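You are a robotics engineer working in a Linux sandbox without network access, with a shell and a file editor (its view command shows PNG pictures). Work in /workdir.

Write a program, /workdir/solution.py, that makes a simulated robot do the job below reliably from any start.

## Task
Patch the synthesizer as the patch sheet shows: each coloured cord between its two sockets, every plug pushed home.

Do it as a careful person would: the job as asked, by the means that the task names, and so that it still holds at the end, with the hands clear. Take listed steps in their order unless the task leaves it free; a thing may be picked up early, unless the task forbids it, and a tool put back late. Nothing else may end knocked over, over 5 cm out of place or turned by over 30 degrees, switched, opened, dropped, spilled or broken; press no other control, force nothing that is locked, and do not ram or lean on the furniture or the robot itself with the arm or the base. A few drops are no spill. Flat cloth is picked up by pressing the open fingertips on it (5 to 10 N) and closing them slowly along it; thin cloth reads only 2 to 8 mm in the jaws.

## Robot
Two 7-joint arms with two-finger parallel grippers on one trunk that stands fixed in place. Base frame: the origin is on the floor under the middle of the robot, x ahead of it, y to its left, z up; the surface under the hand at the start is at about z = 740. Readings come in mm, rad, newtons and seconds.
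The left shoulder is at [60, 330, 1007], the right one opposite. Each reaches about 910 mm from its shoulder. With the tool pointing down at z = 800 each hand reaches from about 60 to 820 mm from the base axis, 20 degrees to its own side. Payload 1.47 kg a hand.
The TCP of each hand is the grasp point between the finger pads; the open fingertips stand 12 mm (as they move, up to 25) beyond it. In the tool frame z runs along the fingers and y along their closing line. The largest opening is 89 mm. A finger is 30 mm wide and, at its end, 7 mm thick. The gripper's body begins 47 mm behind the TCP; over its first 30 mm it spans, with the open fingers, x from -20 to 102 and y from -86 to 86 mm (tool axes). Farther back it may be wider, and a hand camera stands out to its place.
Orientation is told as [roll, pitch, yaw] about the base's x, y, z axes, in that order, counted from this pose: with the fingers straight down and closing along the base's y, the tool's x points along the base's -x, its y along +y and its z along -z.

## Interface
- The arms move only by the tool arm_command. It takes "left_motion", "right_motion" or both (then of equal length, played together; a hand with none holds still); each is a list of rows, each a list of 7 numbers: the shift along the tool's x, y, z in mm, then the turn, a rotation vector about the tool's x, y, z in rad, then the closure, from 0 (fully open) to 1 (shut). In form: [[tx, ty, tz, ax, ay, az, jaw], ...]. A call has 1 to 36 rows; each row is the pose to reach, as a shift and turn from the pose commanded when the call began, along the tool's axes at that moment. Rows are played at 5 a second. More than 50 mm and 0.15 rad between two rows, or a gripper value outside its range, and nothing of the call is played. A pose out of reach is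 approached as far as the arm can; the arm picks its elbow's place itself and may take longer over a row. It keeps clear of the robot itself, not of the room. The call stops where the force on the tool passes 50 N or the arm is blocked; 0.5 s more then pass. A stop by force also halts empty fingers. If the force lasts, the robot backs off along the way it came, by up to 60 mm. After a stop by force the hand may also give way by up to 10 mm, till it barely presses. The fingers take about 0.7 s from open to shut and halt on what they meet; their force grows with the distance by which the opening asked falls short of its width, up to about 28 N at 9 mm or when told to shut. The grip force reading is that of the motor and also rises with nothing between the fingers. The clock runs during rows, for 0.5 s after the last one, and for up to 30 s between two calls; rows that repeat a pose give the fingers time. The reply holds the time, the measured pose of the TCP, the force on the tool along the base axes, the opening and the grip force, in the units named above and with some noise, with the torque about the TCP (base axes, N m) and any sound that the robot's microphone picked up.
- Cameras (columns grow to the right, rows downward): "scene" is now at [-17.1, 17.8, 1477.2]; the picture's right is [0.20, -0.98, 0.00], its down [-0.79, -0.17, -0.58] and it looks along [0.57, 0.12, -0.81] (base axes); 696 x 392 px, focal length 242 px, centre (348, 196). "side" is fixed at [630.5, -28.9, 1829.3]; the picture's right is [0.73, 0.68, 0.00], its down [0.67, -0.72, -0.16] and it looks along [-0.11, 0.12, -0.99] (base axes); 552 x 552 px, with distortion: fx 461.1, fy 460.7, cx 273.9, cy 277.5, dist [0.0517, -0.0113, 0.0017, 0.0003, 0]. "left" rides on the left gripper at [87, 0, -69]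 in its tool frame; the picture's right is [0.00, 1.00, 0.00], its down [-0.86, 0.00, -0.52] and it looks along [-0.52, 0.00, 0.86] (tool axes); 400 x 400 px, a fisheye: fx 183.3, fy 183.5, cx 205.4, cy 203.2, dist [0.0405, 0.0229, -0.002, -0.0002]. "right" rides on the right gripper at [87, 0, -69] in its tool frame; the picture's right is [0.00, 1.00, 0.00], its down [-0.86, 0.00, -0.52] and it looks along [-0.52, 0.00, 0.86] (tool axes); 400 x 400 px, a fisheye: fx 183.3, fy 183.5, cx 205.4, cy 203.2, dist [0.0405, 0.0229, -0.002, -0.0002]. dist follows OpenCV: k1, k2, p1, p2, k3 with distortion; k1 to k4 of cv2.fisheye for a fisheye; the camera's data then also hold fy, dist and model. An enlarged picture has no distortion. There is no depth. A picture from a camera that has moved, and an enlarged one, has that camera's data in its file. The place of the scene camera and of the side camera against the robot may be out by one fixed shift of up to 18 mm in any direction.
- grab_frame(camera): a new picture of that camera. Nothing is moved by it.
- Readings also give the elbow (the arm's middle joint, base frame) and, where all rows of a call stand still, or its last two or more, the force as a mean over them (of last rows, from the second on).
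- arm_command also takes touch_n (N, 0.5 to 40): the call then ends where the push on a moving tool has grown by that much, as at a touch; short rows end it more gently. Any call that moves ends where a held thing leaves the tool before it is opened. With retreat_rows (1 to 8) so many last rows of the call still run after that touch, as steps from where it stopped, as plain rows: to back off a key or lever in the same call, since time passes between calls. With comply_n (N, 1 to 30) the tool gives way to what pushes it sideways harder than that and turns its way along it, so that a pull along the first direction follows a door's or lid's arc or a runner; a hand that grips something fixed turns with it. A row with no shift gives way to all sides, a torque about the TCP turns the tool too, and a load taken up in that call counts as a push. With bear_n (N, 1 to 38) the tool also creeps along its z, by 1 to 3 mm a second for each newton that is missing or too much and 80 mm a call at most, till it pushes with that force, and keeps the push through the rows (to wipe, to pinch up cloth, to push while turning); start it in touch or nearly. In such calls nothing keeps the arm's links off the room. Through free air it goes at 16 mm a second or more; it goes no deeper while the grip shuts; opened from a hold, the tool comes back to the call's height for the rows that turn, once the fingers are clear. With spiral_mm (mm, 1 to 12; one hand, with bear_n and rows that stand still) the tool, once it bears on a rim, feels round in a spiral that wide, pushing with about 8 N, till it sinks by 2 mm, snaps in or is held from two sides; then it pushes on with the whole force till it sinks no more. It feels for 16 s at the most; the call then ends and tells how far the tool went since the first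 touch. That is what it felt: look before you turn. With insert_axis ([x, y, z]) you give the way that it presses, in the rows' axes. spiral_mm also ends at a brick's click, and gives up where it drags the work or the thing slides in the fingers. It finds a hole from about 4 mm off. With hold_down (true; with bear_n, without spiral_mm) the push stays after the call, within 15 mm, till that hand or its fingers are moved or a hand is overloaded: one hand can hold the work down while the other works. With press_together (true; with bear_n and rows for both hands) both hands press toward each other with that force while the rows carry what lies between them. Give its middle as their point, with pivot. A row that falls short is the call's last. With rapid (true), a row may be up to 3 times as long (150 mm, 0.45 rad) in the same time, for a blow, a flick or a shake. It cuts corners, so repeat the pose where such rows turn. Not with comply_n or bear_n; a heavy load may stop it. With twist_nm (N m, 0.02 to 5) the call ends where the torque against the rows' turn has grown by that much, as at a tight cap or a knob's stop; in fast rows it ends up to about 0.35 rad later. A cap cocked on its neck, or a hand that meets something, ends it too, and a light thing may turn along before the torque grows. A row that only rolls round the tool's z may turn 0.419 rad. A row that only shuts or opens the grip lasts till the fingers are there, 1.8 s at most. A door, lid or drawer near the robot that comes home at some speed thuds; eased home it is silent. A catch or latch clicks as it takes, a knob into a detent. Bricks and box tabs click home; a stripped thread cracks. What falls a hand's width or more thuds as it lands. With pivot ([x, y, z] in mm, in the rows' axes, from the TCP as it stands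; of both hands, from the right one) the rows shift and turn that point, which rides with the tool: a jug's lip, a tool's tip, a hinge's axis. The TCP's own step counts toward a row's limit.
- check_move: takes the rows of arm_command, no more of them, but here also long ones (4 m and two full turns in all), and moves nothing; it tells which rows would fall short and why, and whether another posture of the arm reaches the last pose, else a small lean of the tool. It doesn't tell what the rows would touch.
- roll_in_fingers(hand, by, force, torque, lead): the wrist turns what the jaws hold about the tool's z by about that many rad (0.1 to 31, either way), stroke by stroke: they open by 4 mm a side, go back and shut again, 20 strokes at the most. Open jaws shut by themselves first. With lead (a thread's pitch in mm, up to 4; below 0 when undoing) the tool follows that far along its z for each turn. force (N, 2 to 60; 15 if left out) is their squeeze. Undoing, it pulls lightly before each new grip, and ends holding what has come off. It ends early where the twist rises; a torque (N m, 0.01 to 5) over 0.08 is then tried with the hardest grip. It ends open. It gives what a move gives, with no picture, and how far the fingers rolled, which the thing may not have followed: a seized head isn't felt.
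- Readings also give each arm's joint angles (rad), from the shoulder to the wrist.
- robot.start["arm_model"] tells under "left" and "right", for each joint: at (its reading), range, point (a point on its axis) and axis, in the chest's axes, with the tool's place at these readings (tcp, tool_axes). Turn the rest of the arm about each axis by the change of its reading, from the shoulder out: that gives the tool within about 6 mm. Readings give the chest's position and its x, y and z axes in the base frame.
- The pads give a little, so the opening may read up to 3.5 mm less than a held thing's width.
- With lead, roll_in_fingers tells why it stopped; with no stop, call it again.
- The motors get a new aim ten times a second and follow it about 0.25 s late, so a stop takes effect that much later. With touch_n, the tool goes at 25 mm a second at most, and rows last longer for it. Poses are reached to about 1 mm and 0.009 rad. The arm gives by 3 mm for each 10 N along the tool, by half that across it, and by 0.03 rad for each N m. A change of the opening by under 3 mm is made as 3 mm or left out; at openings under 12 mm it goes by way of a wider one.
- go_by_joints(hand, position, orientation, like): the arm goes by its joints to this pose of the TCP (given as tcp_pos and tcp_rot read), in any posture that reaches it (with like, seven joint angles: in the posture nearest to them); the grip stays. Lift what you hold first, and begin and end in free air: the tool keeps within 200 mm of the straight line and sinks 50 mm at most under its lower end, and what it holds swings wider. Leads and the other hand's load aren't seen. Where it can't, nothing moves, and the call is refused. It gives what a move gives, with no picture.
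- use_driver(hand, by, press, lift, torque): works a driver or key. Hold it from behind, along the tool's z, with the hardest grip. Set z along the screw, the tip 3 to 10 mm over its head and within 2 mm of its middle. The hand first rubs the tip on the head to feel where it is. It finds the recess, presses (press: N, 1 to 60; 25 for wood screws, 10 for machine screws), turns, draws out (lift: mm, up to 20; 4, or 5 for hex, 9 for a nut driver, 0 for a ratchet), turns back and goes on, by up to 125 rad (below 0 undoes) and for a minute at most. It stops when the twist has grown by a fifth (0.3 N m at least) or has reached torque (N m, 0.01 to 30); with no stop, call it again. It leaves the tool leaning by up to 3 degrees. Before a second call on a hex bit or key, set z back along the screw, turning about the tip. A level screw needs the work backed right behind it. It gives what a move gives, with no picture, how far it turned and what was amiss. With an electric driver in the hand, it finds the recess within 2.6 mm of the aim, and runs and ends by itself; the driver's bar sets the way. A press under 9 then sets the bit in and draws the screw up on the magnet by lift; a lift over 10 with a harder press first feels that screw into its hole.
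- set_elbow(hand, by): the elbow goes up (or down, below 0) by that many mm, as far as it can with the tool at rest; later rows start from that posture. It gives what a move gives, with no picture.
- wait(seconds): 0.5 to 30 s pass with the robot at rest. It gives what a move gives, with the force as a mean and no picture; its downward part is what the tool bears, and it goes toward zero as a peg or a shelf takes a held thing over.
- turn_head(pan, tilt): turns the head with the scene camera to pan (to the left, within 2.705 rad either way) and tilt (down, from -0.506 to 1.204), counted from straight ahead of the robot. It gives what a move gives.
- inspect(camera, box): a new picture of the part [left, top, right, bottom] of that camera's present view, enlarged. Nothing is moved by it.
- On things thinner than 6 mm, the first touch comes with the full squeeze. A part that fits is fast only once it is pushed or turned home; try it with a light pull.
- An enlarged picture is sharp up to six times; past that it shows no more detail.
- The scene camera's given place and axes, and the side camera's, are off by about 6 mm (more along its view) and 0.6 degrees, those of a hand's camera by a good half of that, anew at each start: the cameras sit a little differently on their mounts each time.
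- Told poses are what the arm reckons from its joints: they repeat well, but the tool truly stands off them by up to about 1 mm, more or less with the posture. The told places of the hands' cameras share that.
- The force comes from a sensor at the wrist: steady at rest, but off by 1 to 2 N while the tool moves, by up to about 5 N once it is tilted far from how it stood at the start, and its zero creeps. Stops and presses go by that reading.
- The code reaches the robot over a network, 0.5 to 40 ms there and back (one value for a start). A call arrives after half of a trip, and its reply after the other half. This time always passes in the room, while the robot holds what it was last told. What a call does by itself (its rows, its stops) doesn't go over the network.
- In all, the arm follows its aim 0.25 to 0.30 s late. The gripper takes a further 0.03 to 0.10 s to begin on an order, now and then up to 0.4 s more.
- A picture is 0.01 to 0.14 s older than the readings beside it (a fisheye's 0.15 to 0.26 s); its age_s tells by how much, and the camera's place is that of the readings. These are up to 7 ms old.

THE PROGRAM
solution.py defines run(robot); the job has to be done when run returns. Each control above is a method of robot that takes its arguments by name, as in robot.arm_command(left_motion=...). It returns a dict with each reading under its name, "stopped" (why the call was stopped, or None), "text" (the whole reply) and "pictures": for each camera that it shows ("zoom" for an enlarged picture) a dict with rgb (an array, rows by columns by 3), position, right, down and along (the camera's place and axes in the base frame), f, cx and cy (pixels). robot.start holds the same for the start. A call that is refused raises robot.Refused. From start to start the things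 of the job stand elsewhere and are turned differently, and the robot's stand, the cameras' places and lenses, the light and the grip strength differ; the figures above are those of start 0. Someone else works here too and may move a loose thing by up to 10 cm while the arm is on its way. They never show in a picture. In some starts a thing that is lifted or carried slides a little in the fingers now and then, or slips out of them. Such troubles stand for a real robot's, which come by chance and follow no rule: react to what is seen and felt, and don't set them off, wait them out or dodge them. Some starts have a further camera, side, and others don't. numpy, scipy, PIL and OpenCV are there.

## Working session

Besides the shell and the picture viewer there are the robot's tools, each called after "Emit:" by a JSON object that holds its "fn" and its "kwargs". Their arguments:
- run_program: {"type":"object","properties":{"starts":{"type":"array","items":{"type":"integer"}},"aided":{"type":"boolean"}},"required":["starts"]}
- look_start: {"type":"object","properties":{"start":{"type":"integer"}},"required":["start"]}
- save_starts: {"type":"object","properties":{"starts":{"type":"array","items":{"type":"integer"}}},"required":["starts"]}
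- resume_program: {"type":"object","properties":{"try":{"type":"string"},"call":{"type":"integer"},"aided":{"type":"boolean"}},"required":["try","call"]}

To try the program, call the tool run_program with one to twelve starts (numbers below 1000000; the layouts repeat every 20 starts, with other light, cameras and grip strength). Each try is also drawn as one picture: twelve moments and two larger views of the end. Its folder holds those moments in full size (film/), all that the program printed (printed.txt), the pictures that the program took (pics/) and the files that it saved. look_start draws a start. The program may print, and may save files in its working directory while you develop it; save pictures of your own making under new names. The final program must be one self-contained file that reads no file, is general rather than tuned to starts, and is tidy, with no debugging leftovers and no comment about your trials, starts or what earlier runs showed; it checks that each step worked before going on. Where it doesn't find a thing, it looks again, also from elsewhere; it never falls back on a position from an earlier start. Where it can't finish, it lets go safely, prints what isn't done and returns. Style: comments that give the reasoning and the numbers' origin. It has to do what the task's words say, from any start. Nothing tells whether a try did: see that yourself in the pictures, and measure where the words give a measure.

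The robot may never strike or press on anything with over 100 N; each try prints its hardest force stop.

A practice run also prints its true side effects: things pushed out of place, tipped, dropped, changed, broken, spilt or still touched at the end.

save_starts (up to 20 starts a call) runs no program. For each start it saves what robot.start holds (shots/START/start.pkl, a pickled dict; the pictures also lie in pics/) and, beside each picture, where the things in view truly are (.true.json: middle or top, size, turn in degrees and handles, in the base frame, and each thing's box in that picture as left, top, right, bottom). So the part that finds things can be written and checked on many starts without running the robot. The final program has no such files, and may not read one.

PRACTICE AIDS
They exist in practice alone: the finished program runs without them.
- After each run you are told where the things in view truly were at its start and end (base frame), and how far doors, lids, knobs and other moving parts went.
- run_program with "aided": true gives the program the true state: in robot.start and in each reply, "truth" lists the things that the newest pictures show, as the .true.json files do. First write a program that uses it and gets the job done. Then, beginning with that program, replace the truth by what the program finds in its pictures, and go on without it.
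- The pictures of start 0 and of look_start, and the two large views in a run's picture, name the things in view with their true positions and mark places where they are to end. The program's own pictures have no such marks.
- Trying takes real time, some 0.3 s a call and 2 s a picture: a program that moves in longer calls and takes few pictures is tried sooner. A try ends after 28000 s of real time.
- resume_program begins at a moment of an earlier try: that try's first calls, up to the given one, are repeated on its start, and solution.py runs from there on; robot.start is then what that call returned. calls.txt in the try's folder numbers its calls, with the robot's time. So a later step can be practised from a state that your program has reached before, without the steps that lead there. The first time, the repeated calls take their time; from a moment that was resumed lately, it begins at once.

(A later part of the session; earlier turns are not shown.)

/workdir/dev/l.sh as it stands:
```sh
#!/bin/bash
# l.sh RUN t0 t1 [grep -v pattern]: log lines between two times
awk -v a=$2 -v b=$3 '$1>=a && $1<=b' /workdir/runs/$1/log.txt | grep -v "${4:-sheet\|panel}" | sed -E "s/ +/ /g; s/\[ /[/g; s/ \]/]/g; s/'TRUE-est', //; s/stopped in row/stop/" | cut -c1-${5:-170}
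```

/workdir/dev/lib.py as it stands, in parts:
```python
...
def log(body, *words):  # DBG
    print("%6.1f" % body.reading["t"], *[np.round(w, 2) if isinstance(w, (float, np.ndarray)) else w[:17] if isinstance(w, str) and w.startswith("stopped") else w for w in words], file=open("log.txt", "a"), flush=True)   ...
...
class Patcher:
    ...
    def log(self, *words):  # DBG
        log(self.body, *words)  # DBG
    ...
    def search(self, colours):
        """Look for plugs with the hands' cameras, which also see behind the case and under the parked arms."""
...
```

View /workdir/dev/a.png

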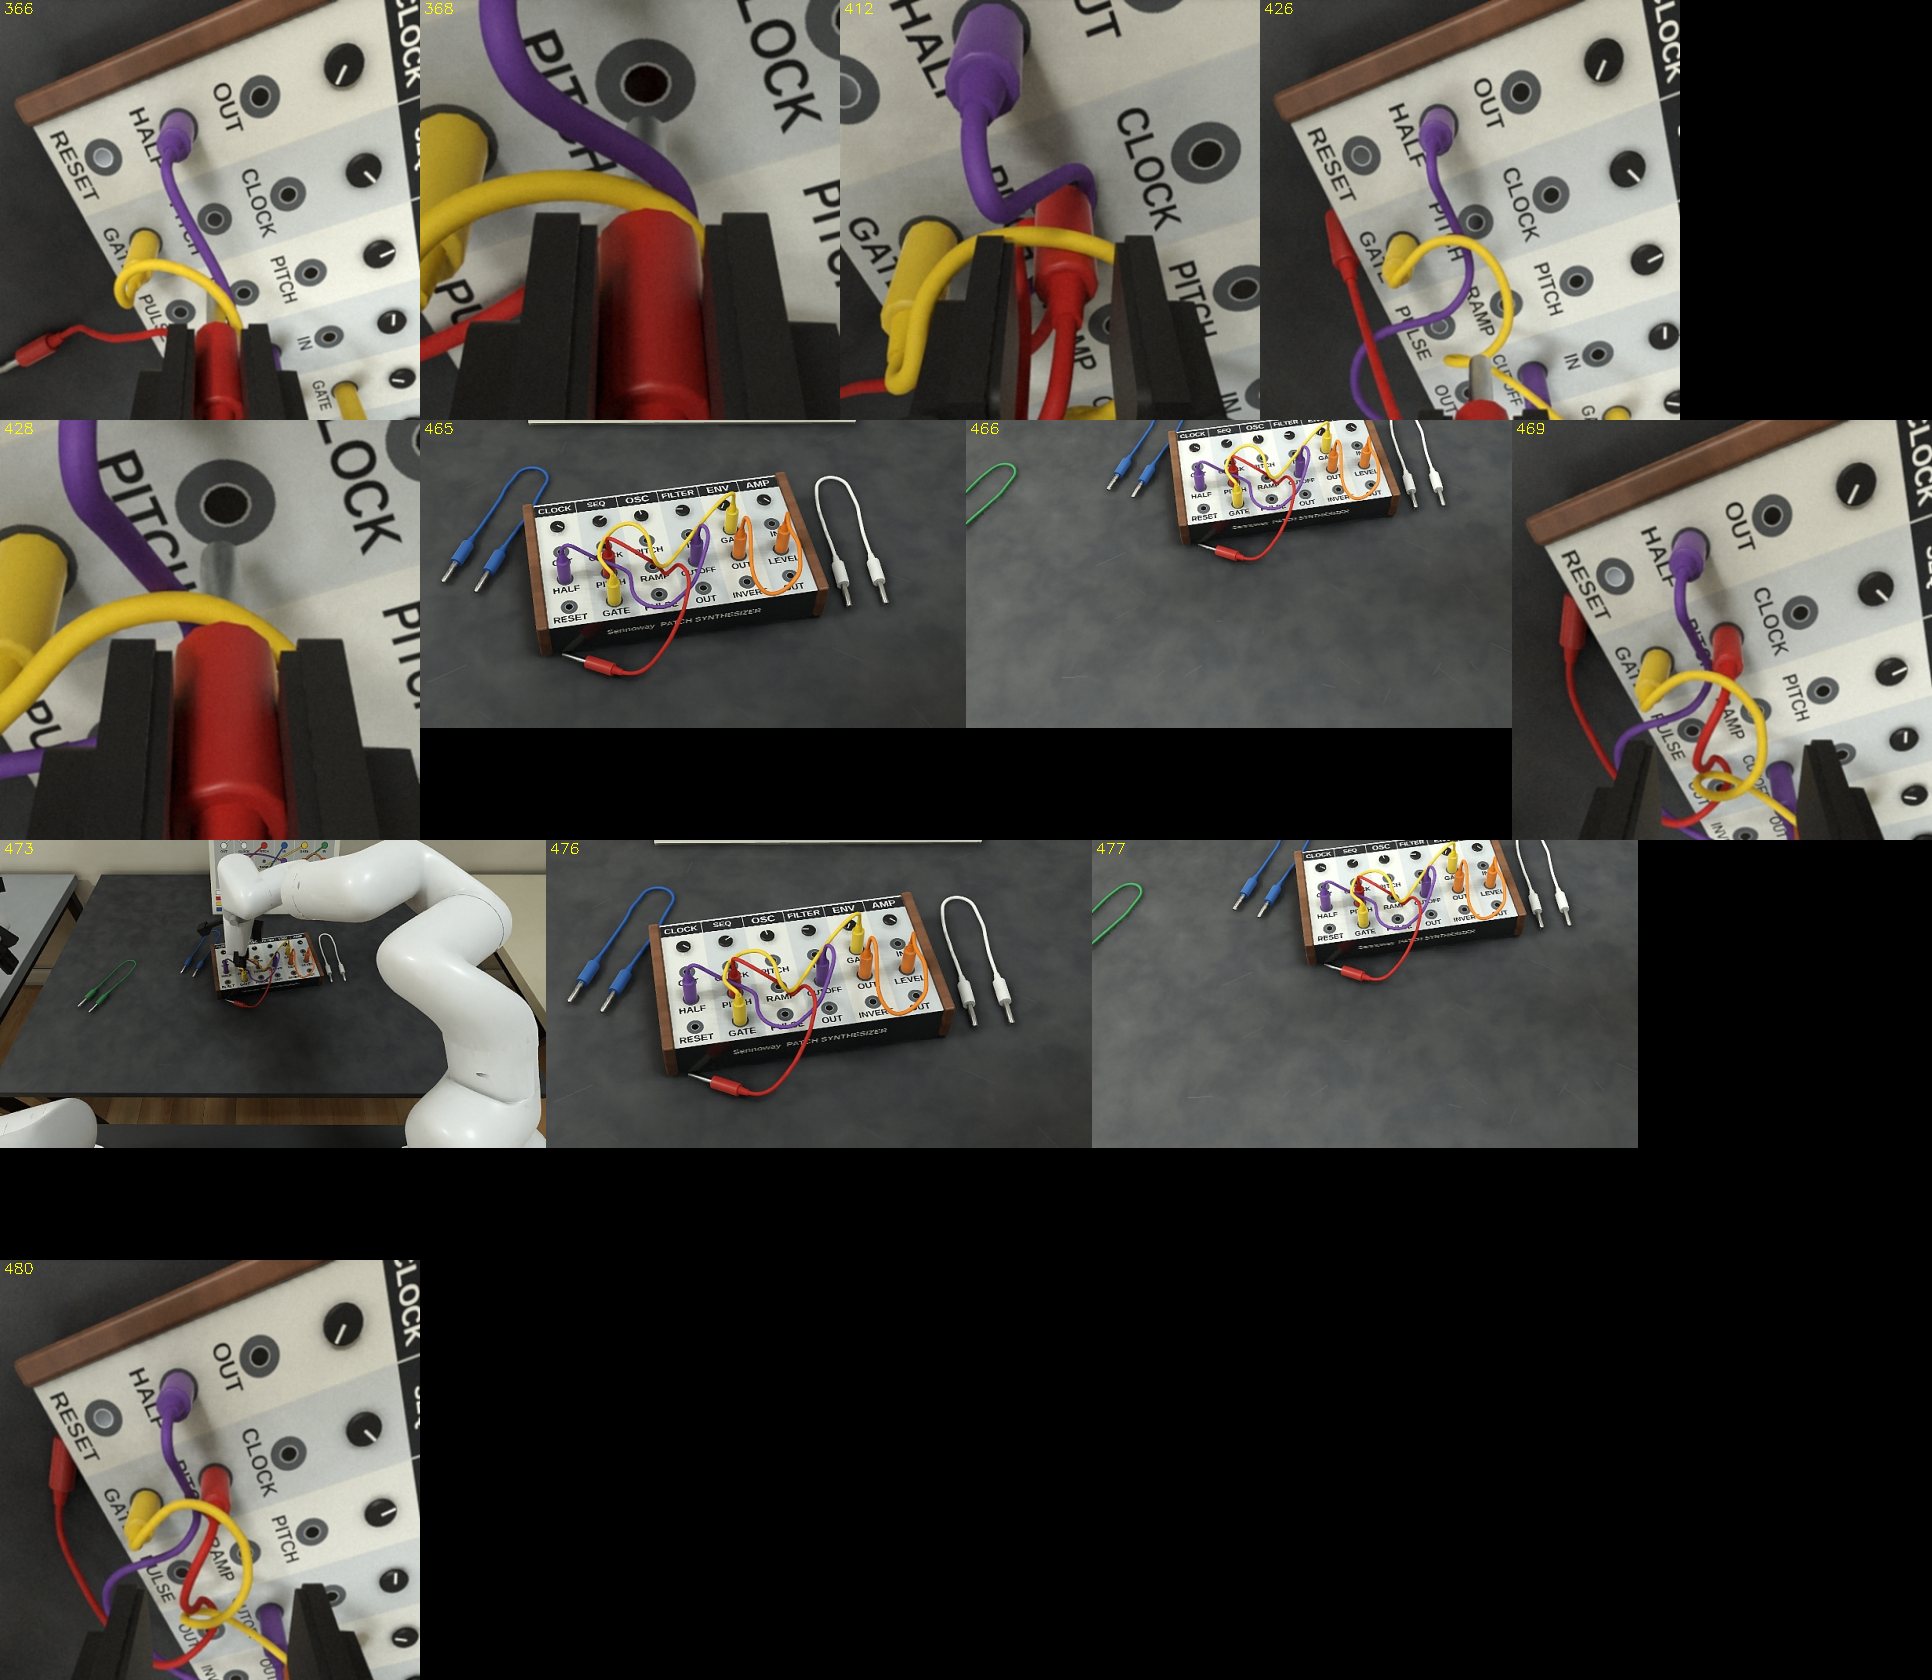

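```bash
cd /workdir && for s in 0 5 10; do echo == $s; awk '$2=="PLAN"{c=$3" "$4$5} $2=="in"{print $1,c,$3,$(NF-4),$(NF-3),$(NF-2),$(NF-1),$NF}' runs/028_start$s/log.txt | tr '\n' ';' | sed 's/TRUE-est//g'; echo; grep standing runs/028_start$s/log.txt | tail -1 | cut -c1-400; done; ls runs/028_start5/film; tail -5 runs/028_start5/printed.txt
```

```text
== 0
103.4 blue (2,2) 30.66 [0.4, 1.1, 0.0], 153.0, 1);180.6 blue (0,3) 30.61 [1.1, -0.7, 1.0], -49.0, 1);273.2 orange (1,5) 31.06 [ 3.3 -3.3 4.8] None;358.9 orange (1,4) 30.41 30.41 [5.5 3.8 2.9] None;444.8 red (1,1) 31.87 [1.2, -0.6, 0.0], 46.0, 1);518.1 red (0,2) 29.8 [0.5, 0.5, 1.0], -105.0, 0);610.9 purple (1,0) 30.32 30.32 [3.3 2.7 3.8] None;684.5 purple (1,3) 30.64 [ 4.1 -3.3 2.7] None;773.4 yellow (2,1) 30.73 [0.3, 0.6, 0.0], 153.0, 0);846.8 yellow (0,4) 31.19 [0.5, 0.5, 0.0], -63.0, 0);934.1 green (2,3) 29.57 [1.0, -0.8, 0.0], 145.0, 1);1003.6 green (0,5) 30.53 [0.8, 0.4, 0.0], -163.0, 1);1116.9 white (0,0) 25.91 [-0.5, 0.4, 0.0], 94.0, 1);1199.2 white (0,1) 31.11 [0.3, -0.8, 2.0], -80.0, 1);
1210.6 standing b22:1.00/-0.7/0.80R b03:0.62/1.1/0.72 o15:1.00/-1.4/0.79 o14:1.00/1.6/0.72 r11:0.56/-0.2/0.55 r02:0.54/0.1/0.68 p10:1.00/-0.1/0.74 p13:0.78/1.0/0.51R y21:0.74/-1.2/0.76 y04:0.82/-0.3/0.68 g23:1.00/0.2/0.89R g05:0.80/8.9/0.56 w00:1.00/6.8/0.39 w01:0.60/-3.5/0.04
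== 5
104.1 blue (2,2) 30.47 [-1.1, 0.4, 0.0], 36.0, 1);182.4 blue (0,3) 29.56 [-0.6, 0.3, 0.0], -140.0, 0);264.8 red (1,1) 29.98 [0.3, 0.2, 0.0], 60.0, 0);369.2 red (0,2) 27.91 [-0.6, 0.2, 3.0], -179.0, 1);450.9 purple (1,3) 28.26 28.26 [2.2 1.5 4.1] None;528.3 purple (1,0) 28.09 28.09 [3.1 2.6 1.5] None;613.6 yellow (2,1) 29.73 [-0.0, 0.9, 0.0], 146.0, 1);683.9 yellow (0,4) 30.23 [0.7, 0.2, 1.0], -78.0, 0);795.2 orange (1,4) 31.4 4. -1.4 5. ] None;869.8 orange (1,5) 31.42 [ 3.5 -2.2 4.6] None;1058.5 green (0,5) 28.58 [-0.3, -0.6, 0.0], -36.0, 0);1135.7 green (2,3) 28.86 [-0.1, 0.6, 1.0], -114.0, 1);1246.0 white Noneleft 28.95 [-1.0, 0.1, 1.0], 93.0, 0);1414.4 white (0,0) 28.64 [-0.8, -0.0, 2.0], -127.0, 0);
1426.2 standing b22:0.92/1.2/0.69 b03:0.36/2.6/0.55 r11:0.44/0.7/0.45 r02:0.83/12.4/0.68 p13:0.23/2.2/0.40 p10:1.00/1.2/0.84R y21:0.96/3.1/0.67 y04:0.37/1.3/0.43 o14:1.00/-0.5/0.78 o15:1.00/0.6/0.99 g05:0.46/1.0/0.40 g23:0.86/1.3/0.49 w01:0.43/1.0/0.19 w00:0.62/3.9/0.28
== 10
107.4 red (1,1) 30.51 [0.7, 0.2, 0.0], 110.0, 0);177.4 red (0,2) 29.09 [-0.2, -0.8, 0.0], 7.0, 1);269.4 white (0,0) 28.63 [0.1, -1.0, 0.0], 74.0, 1);368.8 white (0,1) 26.83 [-2.2, 0.3, 0.0], -43.0, 0);453.2 purple (1,3) 25.92 [5.9 3.7 1. ] None;529.5 purple (1,0) 28.34 28.34 [3.7 2.9 2.8] None;616.2 orange (1,5) 29.51 1.7 -2.1 3. ] None;694.5 orange (1,4) 27.37 [5.8 3.4 4. ] None;783.7 green (0,5) 26.79 [0.4, 2.9, 0.0], 68.0, 1);856.2 green (2,3) 28.38 [-0.7, 0.2, 1.0], -81.0, 1);964.8 yellow (2,1) 30.43 [0.3, -0.9, 0.0], 90.0, 1);1038.5 yellow (0,4) 27.31 [0.6, -0.6, 1.0], 32.0, 0);1154.5 blue (2,2) 27.02 [0.3, 2.5, 4.0], -166.0, 1);1232.3 blue (0,3) 25.76 [1.5, 1.4, 1.0], 66.0, 1);
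1242.8 standing r11:0.77/-0.7/0.61 r02:1.00/-0.3/0.83R w00:0.83/12.6/0.19 w01:0.88/-10.2/0.35 p13:0.39/1.2/0.47 p10:0.99/0.5/0.77R o15:1.00/-0.3/0.88 o14:0.35/-1.2/0.70 g05:0.90/1.1/0.62 g23:0.42/1.2/0.54 y21:1.00/-0.9/0.99 y04:0.84/0.6/0.69 b22:1.00/2.4/0.94 b03:1.00/4.6/0.63
00_0s.png
01_34s.png
02_98s.png
03_143s.png
04_214s.png
05_318s.png
06_512s.png
07_704s.png
08_880s.png
09_1029s.png
10_1270s.png
11_1428s.png
Trying again: the fingers met something beside the green plug
Trying again: the left hand did not get where it was sent (stopped in row 8 (left hand): the held thing left the tool; the comman)
open: {}
```

```bash
cd /workdir && python3 - <<'E'
import cv2,glob,numpy as np
ims=[]
for s in (5,10,0):
    f=sorted(glob.glob(f'runs/028_start{s}/pics/*zoom*.png'),key=lambda x:int(x.split('/')[-1].split('_')[0]))[-1]
    im=cv2.imread(f); print(f,im.shape); ims.append(cv2.resize(im,None,fx=1000/im.shape[1],fy=1000/im.shape[1]))
cv2.imwrite('dev/a.png',np.vstack(ims))
E
```

```text
runs/028_start5/pics/787_zoom.png (392, 696, 3)
runs/028_start10/pics/747_zoom.png (392, 696, 3)
runs/028_start0/pics/699_zoom.png (392, 696, 3)
```

View /workdir/dev/a.png

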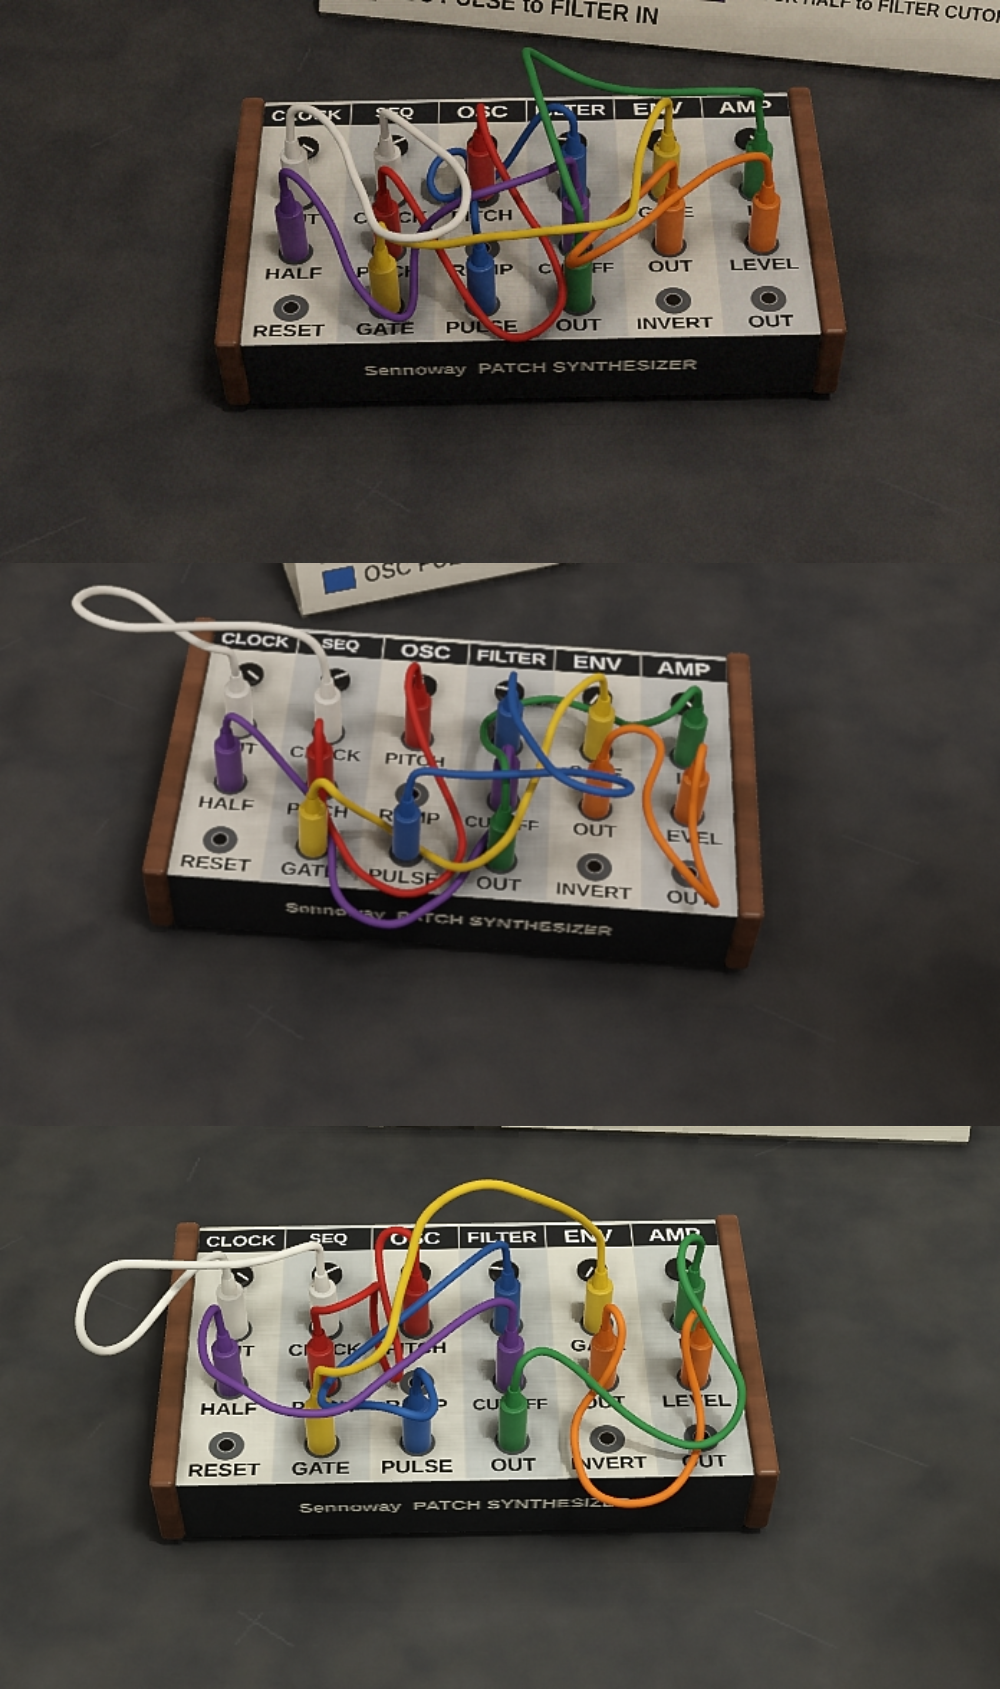

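```bash
cd /workdir && dev/l.sh 028_start5 335 370 'XXX' 110 | grep -v "note.*\[\]$" | tail -22; echo; dev/l.sh 028_start10 1120 1155 'XXX' 110 | grep -v "note.*\[\]$"| tail -22; echo;  dev/l.sh 028_start0 1185 1200 'XXX' 110 | grep -v "note.*\[\]$"| tail -9
```

```text
 340.4 nudge 1.62 25.62 [-1.3 1.1 20.7]
 341.5 nudge 0.78 25.92 [-1.6 0.3 21.5]
 342.6 nudge 0.3 26.02 [0.2 -0.2 20.8]
 344.0 nudge -7 26.01 [6. -2.8 11.6]
 345.4 nudge -5.8 25.95 [4. -2.2 6.2]
 346.5 nudge -3.1 25.97 [3.3 -1.5 3.3]
 353.6 shove 7.5 25.27 [0.3 -0.4 1.7]
 354.7 nudge 4.0 25.27 [-1.8 0.9 7.]
 355.9 nudge 4.0 25.25 [-3.1 1.3 11.2]
 357.0 nudge 4.0 25.32 [-2. 1.4 14.9]
 358.1 nudge 4.0 25.3 [-4.1 1.6 19.7]
 359.3 nudge 4.0 26.56 [-2.6 1.4 22.2]
 360.4 nudge 4.0 27.13 [-2.1 0.5 25.3]
 361.6 nudge 4.0 27.82 [-5.2 1.9 29.3]
 362.7 nudge 4.0 27.98 [-3.3 1.3 32.5]
 363.9 note left [-2.3 0.7 34.] ['heard: snap']
 363.9 nudge 3.3 29.44 [-2.5 1. 34.]
 365.2 nudge -7 29.45 [4.1 -1.2 24.8]
 366.5 nudge -7 29.41 [5.2 -2.4 17.4]
 367.9 nudge -7 29.47 [6. -2.7 10.1]
 369.2 nudge -5.05 27.91 [3.2 -1.6 7.2]
 369.2 in 27.91 [3.4 -1.9 7.2] ([-0.6, 0.2, 3.0], -179.0, 1)

1125.1 nudge 4.0 25.75 [-3. -1.5 18.5]
1126.2 nudge 2.1 25.85 [-2.5 -1. 20.5]
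1127.4 nudge 0.9 26.05 [-1.2 -1. 21.5]
1128.6 nudge 0.3 26.04 [0.7 -0.6 20.5]
1129.8 nudge 0.9 26.14 [-1.5 -0.1 22.3]
1131.1 nudge -7 26.14 [6.1 4.1 9.]
1132.5 nudge -4.5 26.15 [5. 2.7 4.5]
1139.7 shove 7.5 26.85 [0.7 0. 2.3]
1140.9 nudge 4.0 26.95 [-1.6 -1.6 7.2]
1142.1 nudge 4.0 27.04 [-3.5 -2.7 15.]
1143.2 nudge 4.0 28.13 [-1.7 -1.4 17.8]
1144.4 nudge 4.0 28.03 [-4.7 -3.3 24.3]
1145.6 nudge 4.0 28.1 [-3.3 -2. 28.2]
1146.7 nudge 4.0 28.09 [-4.9 -4. 34.2]
1147.9 nudge 2.28 28.26 [-1.9 -1.1 34.8]
1149.1 note right [-1.4 -1.4 37.3] ['heard: snap']
1149.1 nudge 1.92 29.25 [-1.6 -1.5 36.4]
1150.4 nudge -7 29.25 [4.2 2.8 24.]
1151.8 nudge -7 29.28 [5.6 4.2 13.6]
1153.2 nudge -6.8 27.01 [3.5 2.2 9.7]
1154.5 nudge -4.85 27.02 [5.3 3.3 2.]
1154.5 in 27.02 [5.5 3.4 2.9] ([0.3, 2.5, 4.0], -166.0, 1)

1192.4 nudge 4.0 16.12 [-1.3 -0.3 2.6]
1193.5 nudge 4.0 19.72 [0.8 0.2 2.5]
1194.7 nudge 4.0 21.72 [-2.4 -1.8 7.8]
1195.8 nudge 4.0 22.62 [-2.3 -1.3 10.9]
1197.0 nudge 4.0 27.11 [-0.6 -0.2 8.9]
1198.1 note right [-0.1 0.4 9.8] ['heard: snap']
1198.1 nudge 4.0 31.01 [-0.1 0.2 8.9]
1199.2 nudge -4.45 31.11 [3.3 2.4 2.]
1199.2 in 31.11 [3.3 2.6 2.9] ([0.3, -0.8, 2.0], -80.0, 1)
```

```bash
cd /workdir && grep -m1 panel runs/028_start11/log.txt | cut -c1-80; dev/l.sh 028_start11 1230 1900 'nudge\|note\|standing\|track\|call\|down\|pinch' 150 | head -60; for s in 0 1 2 3 4 5 6 7 10 11 13 16; do echo -n "$s: "; grep -m1 panel runs/028_start$s/log.txt | cut -c14-48; done;  for s in 8 9 12 14 15 17 18 19; do echo -n "$s: "; grep -m1 panel runs/024_start$s/log.txt | cut -c14-48; done
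```

```text
  30.6 panel [644.02  16.16 790.  ] -0.28 [18, 18, 18, 18, 18] {'scene': [-9.341
1238.3 examine [473.94 95.8 748.45] [-0.77 0.62 -0.12] 1.0 moved [-0.39 1.45 1.45] ([-0.9, -0.8, -1.5], -127.0, 82)
1238.3 plan (0, 2) c11.1 [0. -0. -1.] [503.96 140.69 860.] -165.62 2.69 0.15 -20.0 60.0 tw -4.92
1254.0 offered 6.5 [3.2 0.4 -2.6] [-0.58 1.57 1.22 2.04 -1.17 0.04 -0.01]
1259.0 offer seen [-0.55 1.14 2.93] [0. -0. 1.] 1.0 ([1.1, 0.3, 2.5], 4.0, 34)
1262.2 grip 13.3 [-0.4 -0.6 -0.6] [3.2 0.8 -2.5]
1281.5 hover 13.6 [-0.3 -0.1 -0.7] [0.61 0.73 -0.25 1.2 0.17 1.08 0.01]
1284.4 ring [0.04 0.61 0.01]
1285.8 aligned [0. -0.3 0.] ([1.5, 0.0, 2.4], 150.0, 0)
1288.2 feel 0 0 stop 9 4.11 [-0.5 0.2 -0.2]
1314.0 shove 7.5 19.99 [-0.1 -2.5 -0.4]
1324.8 in 30.34 [3.9 -1.9 4.7] ([0.5, 1.3, 0.0], 150.0, 0)
1335.4 scan w(643,-230,-171|0.96) w(636,-191,-170|0.94)
1335.4 PLAN white None right c15.1 f1
1354.9 examine [641.72 -230.57 745.84] [-0.98 -0.18 -0.05] 0.99 moved [-1.58 -0.63 -1.16] ([-0.7, 0.6, 1.2], -80.0, 90)
1354.9 plan None c19.9 [-0.1 -0.02 -1.]
1390.7 scan w(361,89,83|1.00) w(424,-183,-55|0.99)
1390.7 PLAN white None left c22.4 f1
1417.1 examine [360.37 89.75 746.42] [0.13 0.99 -0.06] 0.99 moved [-0.95 0.98 -0.58] ([0.6, 0.2, 0.6], 172.0, 89)
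1417.1 plan None c22.3 [-0. -0. -1.]
1459.4 scan w(348,91,-68|1.00) w(443,304,22|1.00)
1459.4 PLAN white (0, 0) right c29.5 f-1
1480.3 examine [348.68 93.18 744.73] [0.36 -0.93 0.01] 0.97 moved [0.27 2.39 -2.27] ([-0.7, -1.2, 2.3], -159.0, 90)
1480.3 plan (0, 0) c25.0 [-0.07 0.19 -0.98] [380. 75. 1020.] -150.0 -0.45 0.0 -120.0 60.0 tw 0.0
1500.5 offered 6.5 [3. 1.5 -3.1] [0.63 -0.07 -0.18 2.55 1.86 1.25 1.15]
1505.1 offer seen [0.6 -1.24 3.27] [-0. 0. 1.] 0.93 ([1.0, -0.3, 2.1], -171.0, 34)
1508.3 grip 13.6 [-0.4 -0.3 -0.4] [3. 1.3 -3.]
1530.2 hover 13.6 [-0.1 0. -0.2] [0.32 0.87 0. 0.91 0. 1.36 -1.78]
1532.9 ring [1.07 0.41 -0.01]
1534.3 aligned [-0.7 -0.5 -0.4] ([-0.2, -0.2, 1.9], -134.0, 2)
1536.5 feel 0 0 stop 9 2.63 [0.4 0.1 0.]
1550.7 in 30.62 [4.7 -2.1 3.9] ([0.8, 0.5, 1.0], -134.0, 1)
1553.3 stop left 4 [709.5 118.6 828.5] [57.58 -17.43 -161.5] [1.4 -0.8 0.2] row 3 (left hand): the force on the tool changed by as much as was as
1553.3 SNAG 0 [709.5 118.6 828.5] [1.7 -0.8 0.6] [-0.15 -1.87 -0.6]
1555.2 stop left 4 [709.1 117.2 824.8] [21.95 37.66 0.4] [1.8 -2.2 0.7] row 2 (left hand): the force on the tool changed by as much as was as
1556.3 stop left 4 [709. 117.9 826.3] [57.08 -18.13 -163.7] [2. -0.9 1.] row 2 (left hand): the force on the tool changed by as much as was as
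1556.3 SNAG 1 [709. 117.9 826.3] [2.3 -0.9 1.4] [-0.36 -2.44 -1.4]
1566.3 stop left 5 [732.9 162.1 958.9] [80.98 26.07 -31.1] [0. -0.2 -0.7] [0.24 1.07 0.04 0.43 -0.04 1.65 -1.84]
1569.1 scan w(725,315,119|0.99)
1569.1 PLAN white None left c15.4 f1
1579.3 examine [723.91 313.18 746.22] [-0.36 0.92 -0.16] 0.99 moved [-0.87 -1.52 -0.78] ([0.1, -0.2, 0.8], -158.0, 82)
1579.3 plan None c20.0 [0. -0. -1.]
1608.7 scan w(645,310,143|1.00)
1608.7 PLAN white None left c22.9 f1
1618.7 examine [644.01 308.88 746.98] [-0.72 0.67 -0.2] 0.98 moved [-0.85 -0.96 -0.02] ([-0.0, 0.1, 0.0], -132.0, 83)
1618.7 plan None c21.8 [0. -0. -1.]
1646.3 scan w(646,310,142|1.00)
1646.3 PLAN white None left c30.6 f1
1656.2 examine [645.12 308.94 747.51] [-0.7 0.7 -0.17] 0.99 moved [-1.01 -0.58 0.51] ([-0.1, 0.1, -0.5], -134.0, 83)
1656.2 plan None c27.0 [0. -0. -1.]
1683.7 UNPLUG white
1698.6 regrip 13.6 [-0.1 -0.1 -0.3]
1740.7 scan w(417,296,54|0.99) w(382,109,-137|0.99)
1740.7 PLAN white None left c41.8 f1
1762.8 examine [381.64 109.04 746.01] [-0.73 -0.68 -0.03] 0.99 moved [-0.62 0.49 -0.99] ([0.4, -0.0, 1.0], -47.0, 90)
1762.8 plan None c24.9 [0. 0. -1.]
1800.0 scan w(362,1,-96|1.00) w(324,179,78|1.00)
1800.0 PLAN white None left c46.6 f1
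1826.9 examine [361.53 2.5 746.7] [-0.12 -0.99 -0.04] 0.97 moved [-0.92 1.07 -0.3] ([0.5, 0.5, 0.3], -7.0, 90)
1826.9 plan None c25.4 [0. 0. -1.]
1866.5 scan w(363,-89,-94|1.00) w(318,93,80|1.00)
0: [547.57  -8.16 790.  ] 0.01 [18, 18
1: [576.84 -38.97 790.  ] 0.16 [18, 18
2: [567.39  47.45 790.  ] 0.05 [18, 18
3: [625.39   7.84 790.  ] -0.15 [18, 1
4: [555.15  -1.95 790.  ] 0.17 [18, 16
5: [652.18  18.18 790.  ] 0.03 [18, 18
6: [ 602.95 -136.02  790.  ] 0.08 [18,
7: [554.52  62.5  790.  ] 0.19 [18, 13
10: [536.57 -53.7  790.  ] -0.09 [18, 1
11: [644.02  16.16 790.  ] -0.28 [18, 1
13: [498.54  -9.65 790.  ] 0.01 [18, 18
16: [567.29 -35.57 790.  ] 0.18 [18, 18
8: [591.99 -78.93 790.  ] -0.04 [18, 1
9: [648.79 -76.86 790.  ] -0.14 [18, 1
12: [613.02 -39.77 790.  ] 0.05 [18, 18
14: [596.34  17.14 790.  ] -0.13 [18, 1
15: [576.5  -98.06 790.  ] 0.23 [18, 18
17: [645.14 -33.17 790.  ] -0.35 [18, 1
18: [623.94 -47.33 790.  ] -0.1 [18, 18
19: [ 682.9  -147.41  790.  ] 0.29 [18,
```

```bash
cd /workdir && python3 - <<'E'
import cv2,numpy as np
ims=[]
for s in range(20):
    im=cv2.imread(f'shots/{s}/pics/000_scene.png')[20:300,130:600]
    im=im.copy(); cv2.putText(im,str(s),(3,18),0,0.7,(0,255,255),2); ims.append(im)
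cv2.imwrite('dev/a.png',np.vstack([np.hstack(ims[i:i+4]) for i in range(0,20,4)]))
E
```

```text
(no output)
```

View /workdir/dev/a.png

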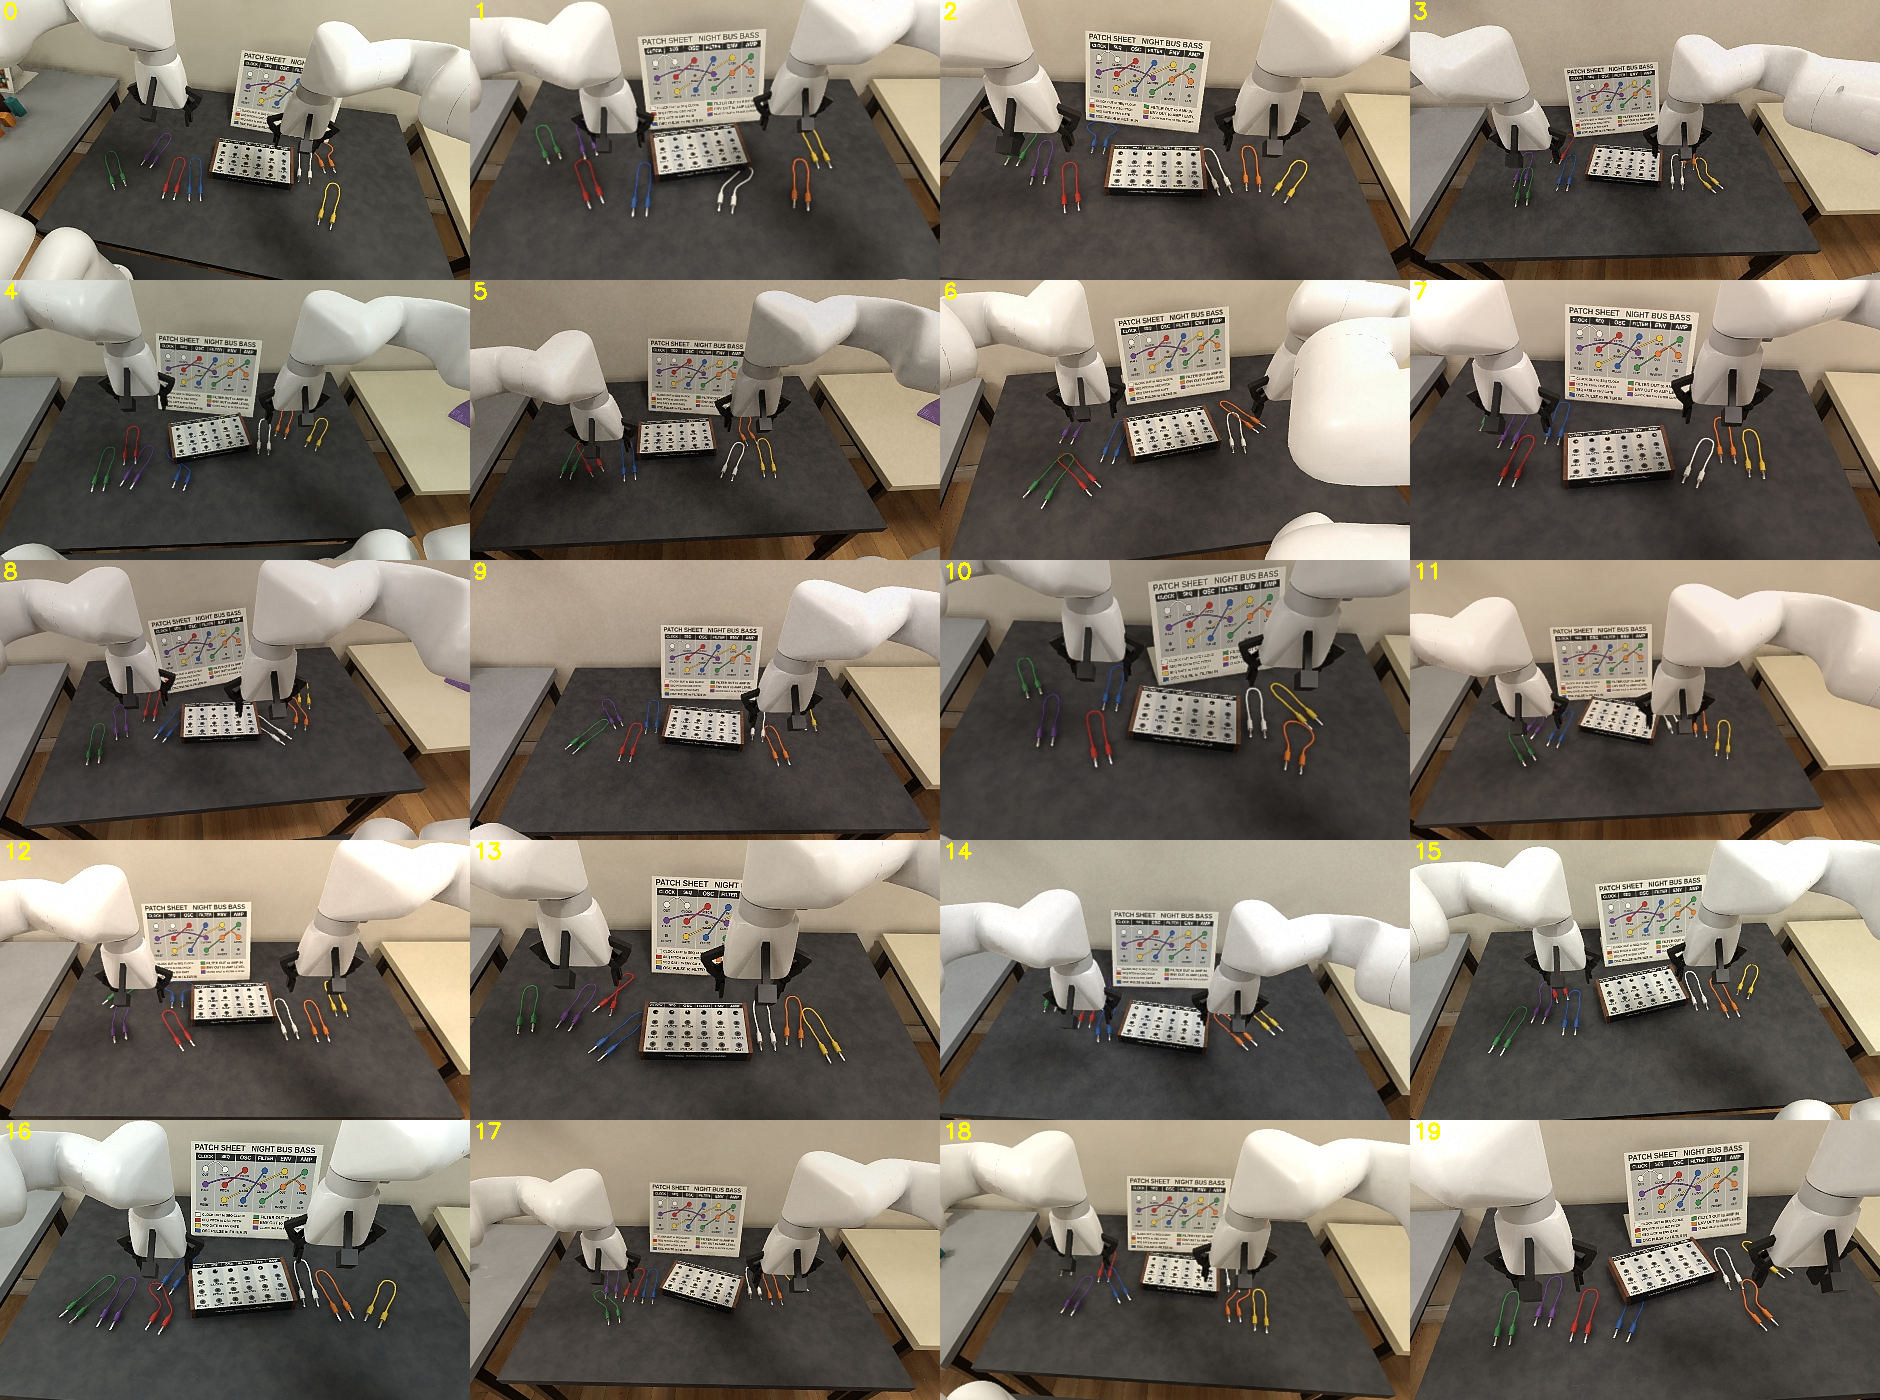

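```bash
cd /workdir && python3 - <<'E'
import re,glob,numpy as np
rows=[];stalls=[]
for f in sorted(glob.glob('runs/028_start*/log.txt')):
    L=open(f).read().split('\n'); snap=None; last=None; col=None; shove=False; seq=[]
    for i,l in enumerate(L):
        w=l.replace('[',' ').replace(']',' ').split()
        if len(w)<2: continue
        if w[1]=='PLAN': col=w[2]
        if w[1]=='feel': shove=False; seq=[]
        if w[1]=='nudge': seq.append((float(w[3]),float(w[6])))
        if w[1]=='shove':
            shove=True; pre=max(d for d,_ in seq); stalls.append([f[5:-8],w[0],col,pre,float(w[3])])
        if 'heard: snap' in l: snap=len(seq)
        if w[1]=='in':
            m=re.search(r"est', \[[^,]*,[^,]*, ([-\d.]*)\]",l)
            rows.append((f[5:-8],w[0],col,shove,seq[snap][0],seq[snap][1],float(w[2]),float(m.group(1)) if m else np.nan))
            if shove: stalls[-1]+= [round(max(p for _,p in seq)),round(float(w[2])-seq[snap][0],1),rows[-1][-1]]
a=np.array([r[4:] for r in rows])
print(len(rows),'back',np.round(np.percentile(a[:,2]-a[:,0],[0,2,5,50,95,100]),2))
for r in rows:
    if r[6]-r[4]<-0.5 or r[7]>=2: print(r)
print('truth dz',np.unique(a[:,3],return_counts=True))
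for s in sorted(stalls,key=lambda s:s[3]): print(*s)
E
grep -h "heard" runs/02[48]*/log.txt | grep -o "heard.*" | sort | uniq -c; grep -h TROUBLE runs/028*/log.txt | cut -c16-70 | sed -E 's/(red|blue|green|white|yellow|orange|purple|left|right)/X/; s/[0-9.]+/N/g' | sort | uniq -c | sort -rn
```

```text
161 back [-2.23 -0.25 -0.1   0.    0.11  0.54]
('028_start0', '1199.2', 'white', False, 31.01, 8.9, 31.11, 2.0)
('028_start10', '1154.5', 'blue', True, 29.25, 36.4, 27.02, 4.0)
('028_start5', '369.2', 'red', True, 29.44, 34.0, 27.91, 3.0)
('028_start5', '1414.4', 'white', False, 28.65, 11.0, 28.64, 2.0)
truth dz (array([ 0.,  1.,  2.,  3.,  4., nan]), array([74, 35,  2,  1,  1, 48]))
028_start3 662.5 yellow 18.37 20.18 22 0.3 0.0
028_start2 349.8 orange 19.0 14.1 24 0.0 nan
028_start13 553.2 red 19.27 21.47 23 -0.1 0.0
028_start16 367.9 yellow 19.33 10.53 22 -0.4 0.0
028_start4 806.1 green 19.61 20.92
028_start13 1124.1 white 19.8 18.8 22 -0.1 0.0
028_start3 199.2 blue 20.03 20.16 22 0.5 0.0
028_start3 478.9 purple 20.32 20.32 24 0.0 nan
028_start1 116.7 blue 20.45 20.74 22 0.0 0.0
028_start6 119.4 red 21.39 20.9 26 0.0 1.0
028_start2 875.4 green 21.5 20.7 25 -0.1 0.0
028_start0 1108.7 white 21.52 14.03 25 0.0 0.0
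028_start11 122.3 blue 21.6 20.02 23 0.0 0.0
028_start7 197.9 red 21.88 20.49 22 -0.1 0.0
028_start11 1314.0 red 22.35 19.99 23 0.1 0.0
028_start16 634.6 red 25.69 27.0
028_start2 452.8 red 25.7 26.71
028_start2 1301.4 yellow 25.82 14.92 22 0.0 1.0
028_start10 953.9 yellow 25.95 26.75 30 -0.3 0.0
028_start4 887.1 green 26.02 20.92 28 0.0 0.0
028_start5 353.6 red 26.02 25.27 34 -1.5 3.0
028_start2 1416.5 blue 26.07 28.07
028_start7 1245.6 blue 26.13 26.82 22 0.1 0.0
028_start10 1139.7 blue 26.15 26.85 36 -2.2 4.0
028_start11 470.3 green 26.34 26.04 33 0.1 0.0
028_start11 1018.7 red 26.35 25.56
028_start1 1336.6 red 26.48 26.08 22 0.0 0.0
028_start2 1146.6 yellow 27.32 24.42
028_start16 710.0 red 27.91 27.61 31 -0.1 0.0
028_start1 1132.9 red 28.21 16.62 25 0.2 0.0
028_start2 1231.1 yellow 30.22 26.42
028_start11 1109.3 red 31.6 25.97
028_start2 1515.0 blue 32.58 28.18 23 -0.1 0.0
028_start2 530.3 red 34.09 27.42 31 -0.1 1.0
028_start11 1207.8 red 34.42 28.28 22 -0.1 0.0
028_start16 1117.0 green 38.13 32.73
028_start16 1496.6 green 38.18 32.08
028_start16 1750.9 white 38.21 32.51
028_start16 1247.3 blue 38.33 32.23
028_start16 1364.9 blue 38.41 32.5
028_start3 1068.6 red 41.81 32.61
028_start16 1641.8 white 41.85 32.35
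     28 heard: pop']
      1 heard: pop, pop']
    301 heard: snap']
      1 heard: thud stopped in row 11 (left hand): the held thing left the tool; the commanded pose is now the measured one
      2 heard: thud stopped in row 13 (left hand): the held thing left the tool; the commanded pose is now the measured one
     16 heard: thud']
      1 heard: thud, thud stops so far: 1, the hardest at 50 N stopped in row 8 (right hand): the held thing left the tool; the commanded pose is now the measured one
      1 heard: thud, thud']
      1 heard: thud, thud, thud, thud']
      8 the fingers met something beside the X plug
      8 the X hand did not get where it was sent (stopped in
      8 the X hand did not get where it was sent (stopped i
      7 the X plug is not seen clearly
      7 the X plug is no longer where it lay
      5 the X hand did not get where it was sent (it fell sh
      2 the X hand holds N mm, not the white plug's N
      2 the X hand holds N mm, not the green plug's N
      2 the X hand holds N mm, not the blue plug's N
      2 no plug was seen within reach
      1 the X plug lies where no hand can take it
      1 the X hand is caught in a cord
      1 the X hand holds N mm, not the red plug's N
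```

```bash
cd /workdir && dev/l.sh 028_start1 1140 1190 'nudge\|standing' 170 | tail -12; echo; dev/l.sh 028_start5 694 713 'nudge\|standing' 170; echo; dev/l.sh 028_start5 880 976 'nudge\|standing\|call\|track' 170; echo;  dev/l.sh 028_start4 900 921 'nudge\|standing\|call\|track' 170; grep -l "stops so far" runs/028*/log.txt; grep -h "stops so far\|50 N" runs/028_start4/log.txt | cut -c1-200
```

```text
1153.6 PLAN red (0, 2) left c5.7 f1
1162.3 examine [453.54 -97.57 753.93] [-0.88 -0.35 -0.34] 1.0 moved [-6.1 -0.5 6.93] ([0.5, -0.4, -0.9], 119.0, 71)
1162.3 plan (0, 2) c19.3 [0.11 0.05 -0.99] [595.27 196.74 900.] 80.0 3.59 -0.15 -100.0 120.0 tw 327.75
1170.2 down stop 7 [-0.12 0.29 0.34] [0.6 1. 0.6]
1171.2 pinch 6.4 [0.5 0.9 0.1]
1174.9 note left [-0.4 1. -1.1] ['heard: thud']
1174.9 stop left None [572.7 195.3 878.5] [-4.49 -8.1 -0.28] [-0.4 1. -1.1] row 16 (left hand): the held thing left the tool; the commanded pose 
1174.9 TROUBLE the left hand did not get where it was sent (stop 16 (left hand): the held thing left the tool; the comma)
1186.8 ---- call 627
1186.8 track scene 0.6 0.0
1186.8 scan 
1186.8 UNPLUG red

 696.7 ---- call 381
 696.7 track scene 0.71 0.0
 696.7 scan g(549,458,103|0.98) g(527,466,90|0.96) w(524,-153,155|0.87) w(507,-189,155|0.85) o(685,-298,-168|0.84) o(677,-260,-167|0.82)
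 696.7 PLAN green (2, 3) left c5.7 f1
 707.8 examine [526.6 465.43 748.19] [-0.02 1. -0.] 0.99 moved [0.02 -0.65 1.19] ([0.4, 0.6, -1.2], 1.0, 90)
 707.8 plan (2, 3) c5.6 [0. -0. -1.] [440. -75. 1020.] 120.0 0.45 0.0 60.0 30.0 tw 0.0
 712.7 down stop 7 [1.22 -0.02 6.1] [0.7 0. -0.1]
 712.7 TROUBLE the fingers met something beside the green plug

 881.9 scan g(549,458,98|0.97) g(526,466,91|0.96) w(524,-152,157|0.83) w(507,-189,155|0.83)
 881.9 PLAN white None right c15.0 f1
 909.9 examine [523.11 -152.52 747.22] [-0.92 0.4 -0.04] 0.9 moved [-0.45 -0.05 0.22] ([-0.1, 0.5, -0.2], -114.0, 90)
 909.9 plan None c19.1 [-0.09 0.04 -1.]
 922.2 down stop 7 [0.02 -0.15 0.23] [0.7 1.4 0.1]
 923.1 pinch 6.5 [0.5 1.4 -0.4]
 946.5 scan w(480,-312,-108|0.98) g(549,458,98|0.97) g(526,466,91|0.96) w(402,-93,147|0.87)
 946.5 PLAN green (0, 5) left c14.1 f1
 964.5 examine [550.1 458.32 746.98] [-0.14 0.99 -0.] 1.0 moved [0.89 -0.06 -0.02] ([0.9, -0.3, 0.0], 8.0, 90)
 964.5 plan (0, 5) c7.0 [0.03 -0.2 -0.98] [440. 75. 1020.] 120.0 0.45 0.0 100.0 30.0 tw 0.0
 969.6 down stop 7 [-0.2 0.97 3.22] [0.5 -0.2 0.2]
 970.5 pinch 6.5 [0.5 0. 0.1]
 975.9 note left [0.7 0. 0.2] ['heard: thud']
 975.9 stop left None [443.9 243.8 1023.2] [-2.38 136.27 21.23] [0.7 0. 0.2] row 8 (left hand): the held thing left the tool; the commanded pose i
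 975.9 TROUBLE the left hand did not get where it was sent (stop 8 (left hand): the held thing left the tool; the comman)

 906.0 scan g(425,-61,150|0.83)
 906.0 PLAN green (0, 5) left c3.8 f1
 915.6 examine [422.74 -62.66 746.01] [-0.84 0.52 -0.16] 0.96 moved [-1.95 -1.42 -0.99] ([0.3, 0.7, 1.0], 74.0, 82)
 915.6 plan (0, 5) c7.2 [0. -0. -1.] [352.63 -30.44 900.] 180.0 -0.45 0.0 0.0 105.87 tw 165.38
 920.1 down stop 4 [0.27 -0.68 14.] [0.1 0.1 0.9]
 920.1 TROUBLE the fingers met something beside the green plug
 896.7 stop right None [517.9 -33.8 844.1] [0.37 0.03 2.  ] [-1.8 -1.6  1.7]  row 3 (right hand): the force on the tool passed its limit at 50 N (t
```

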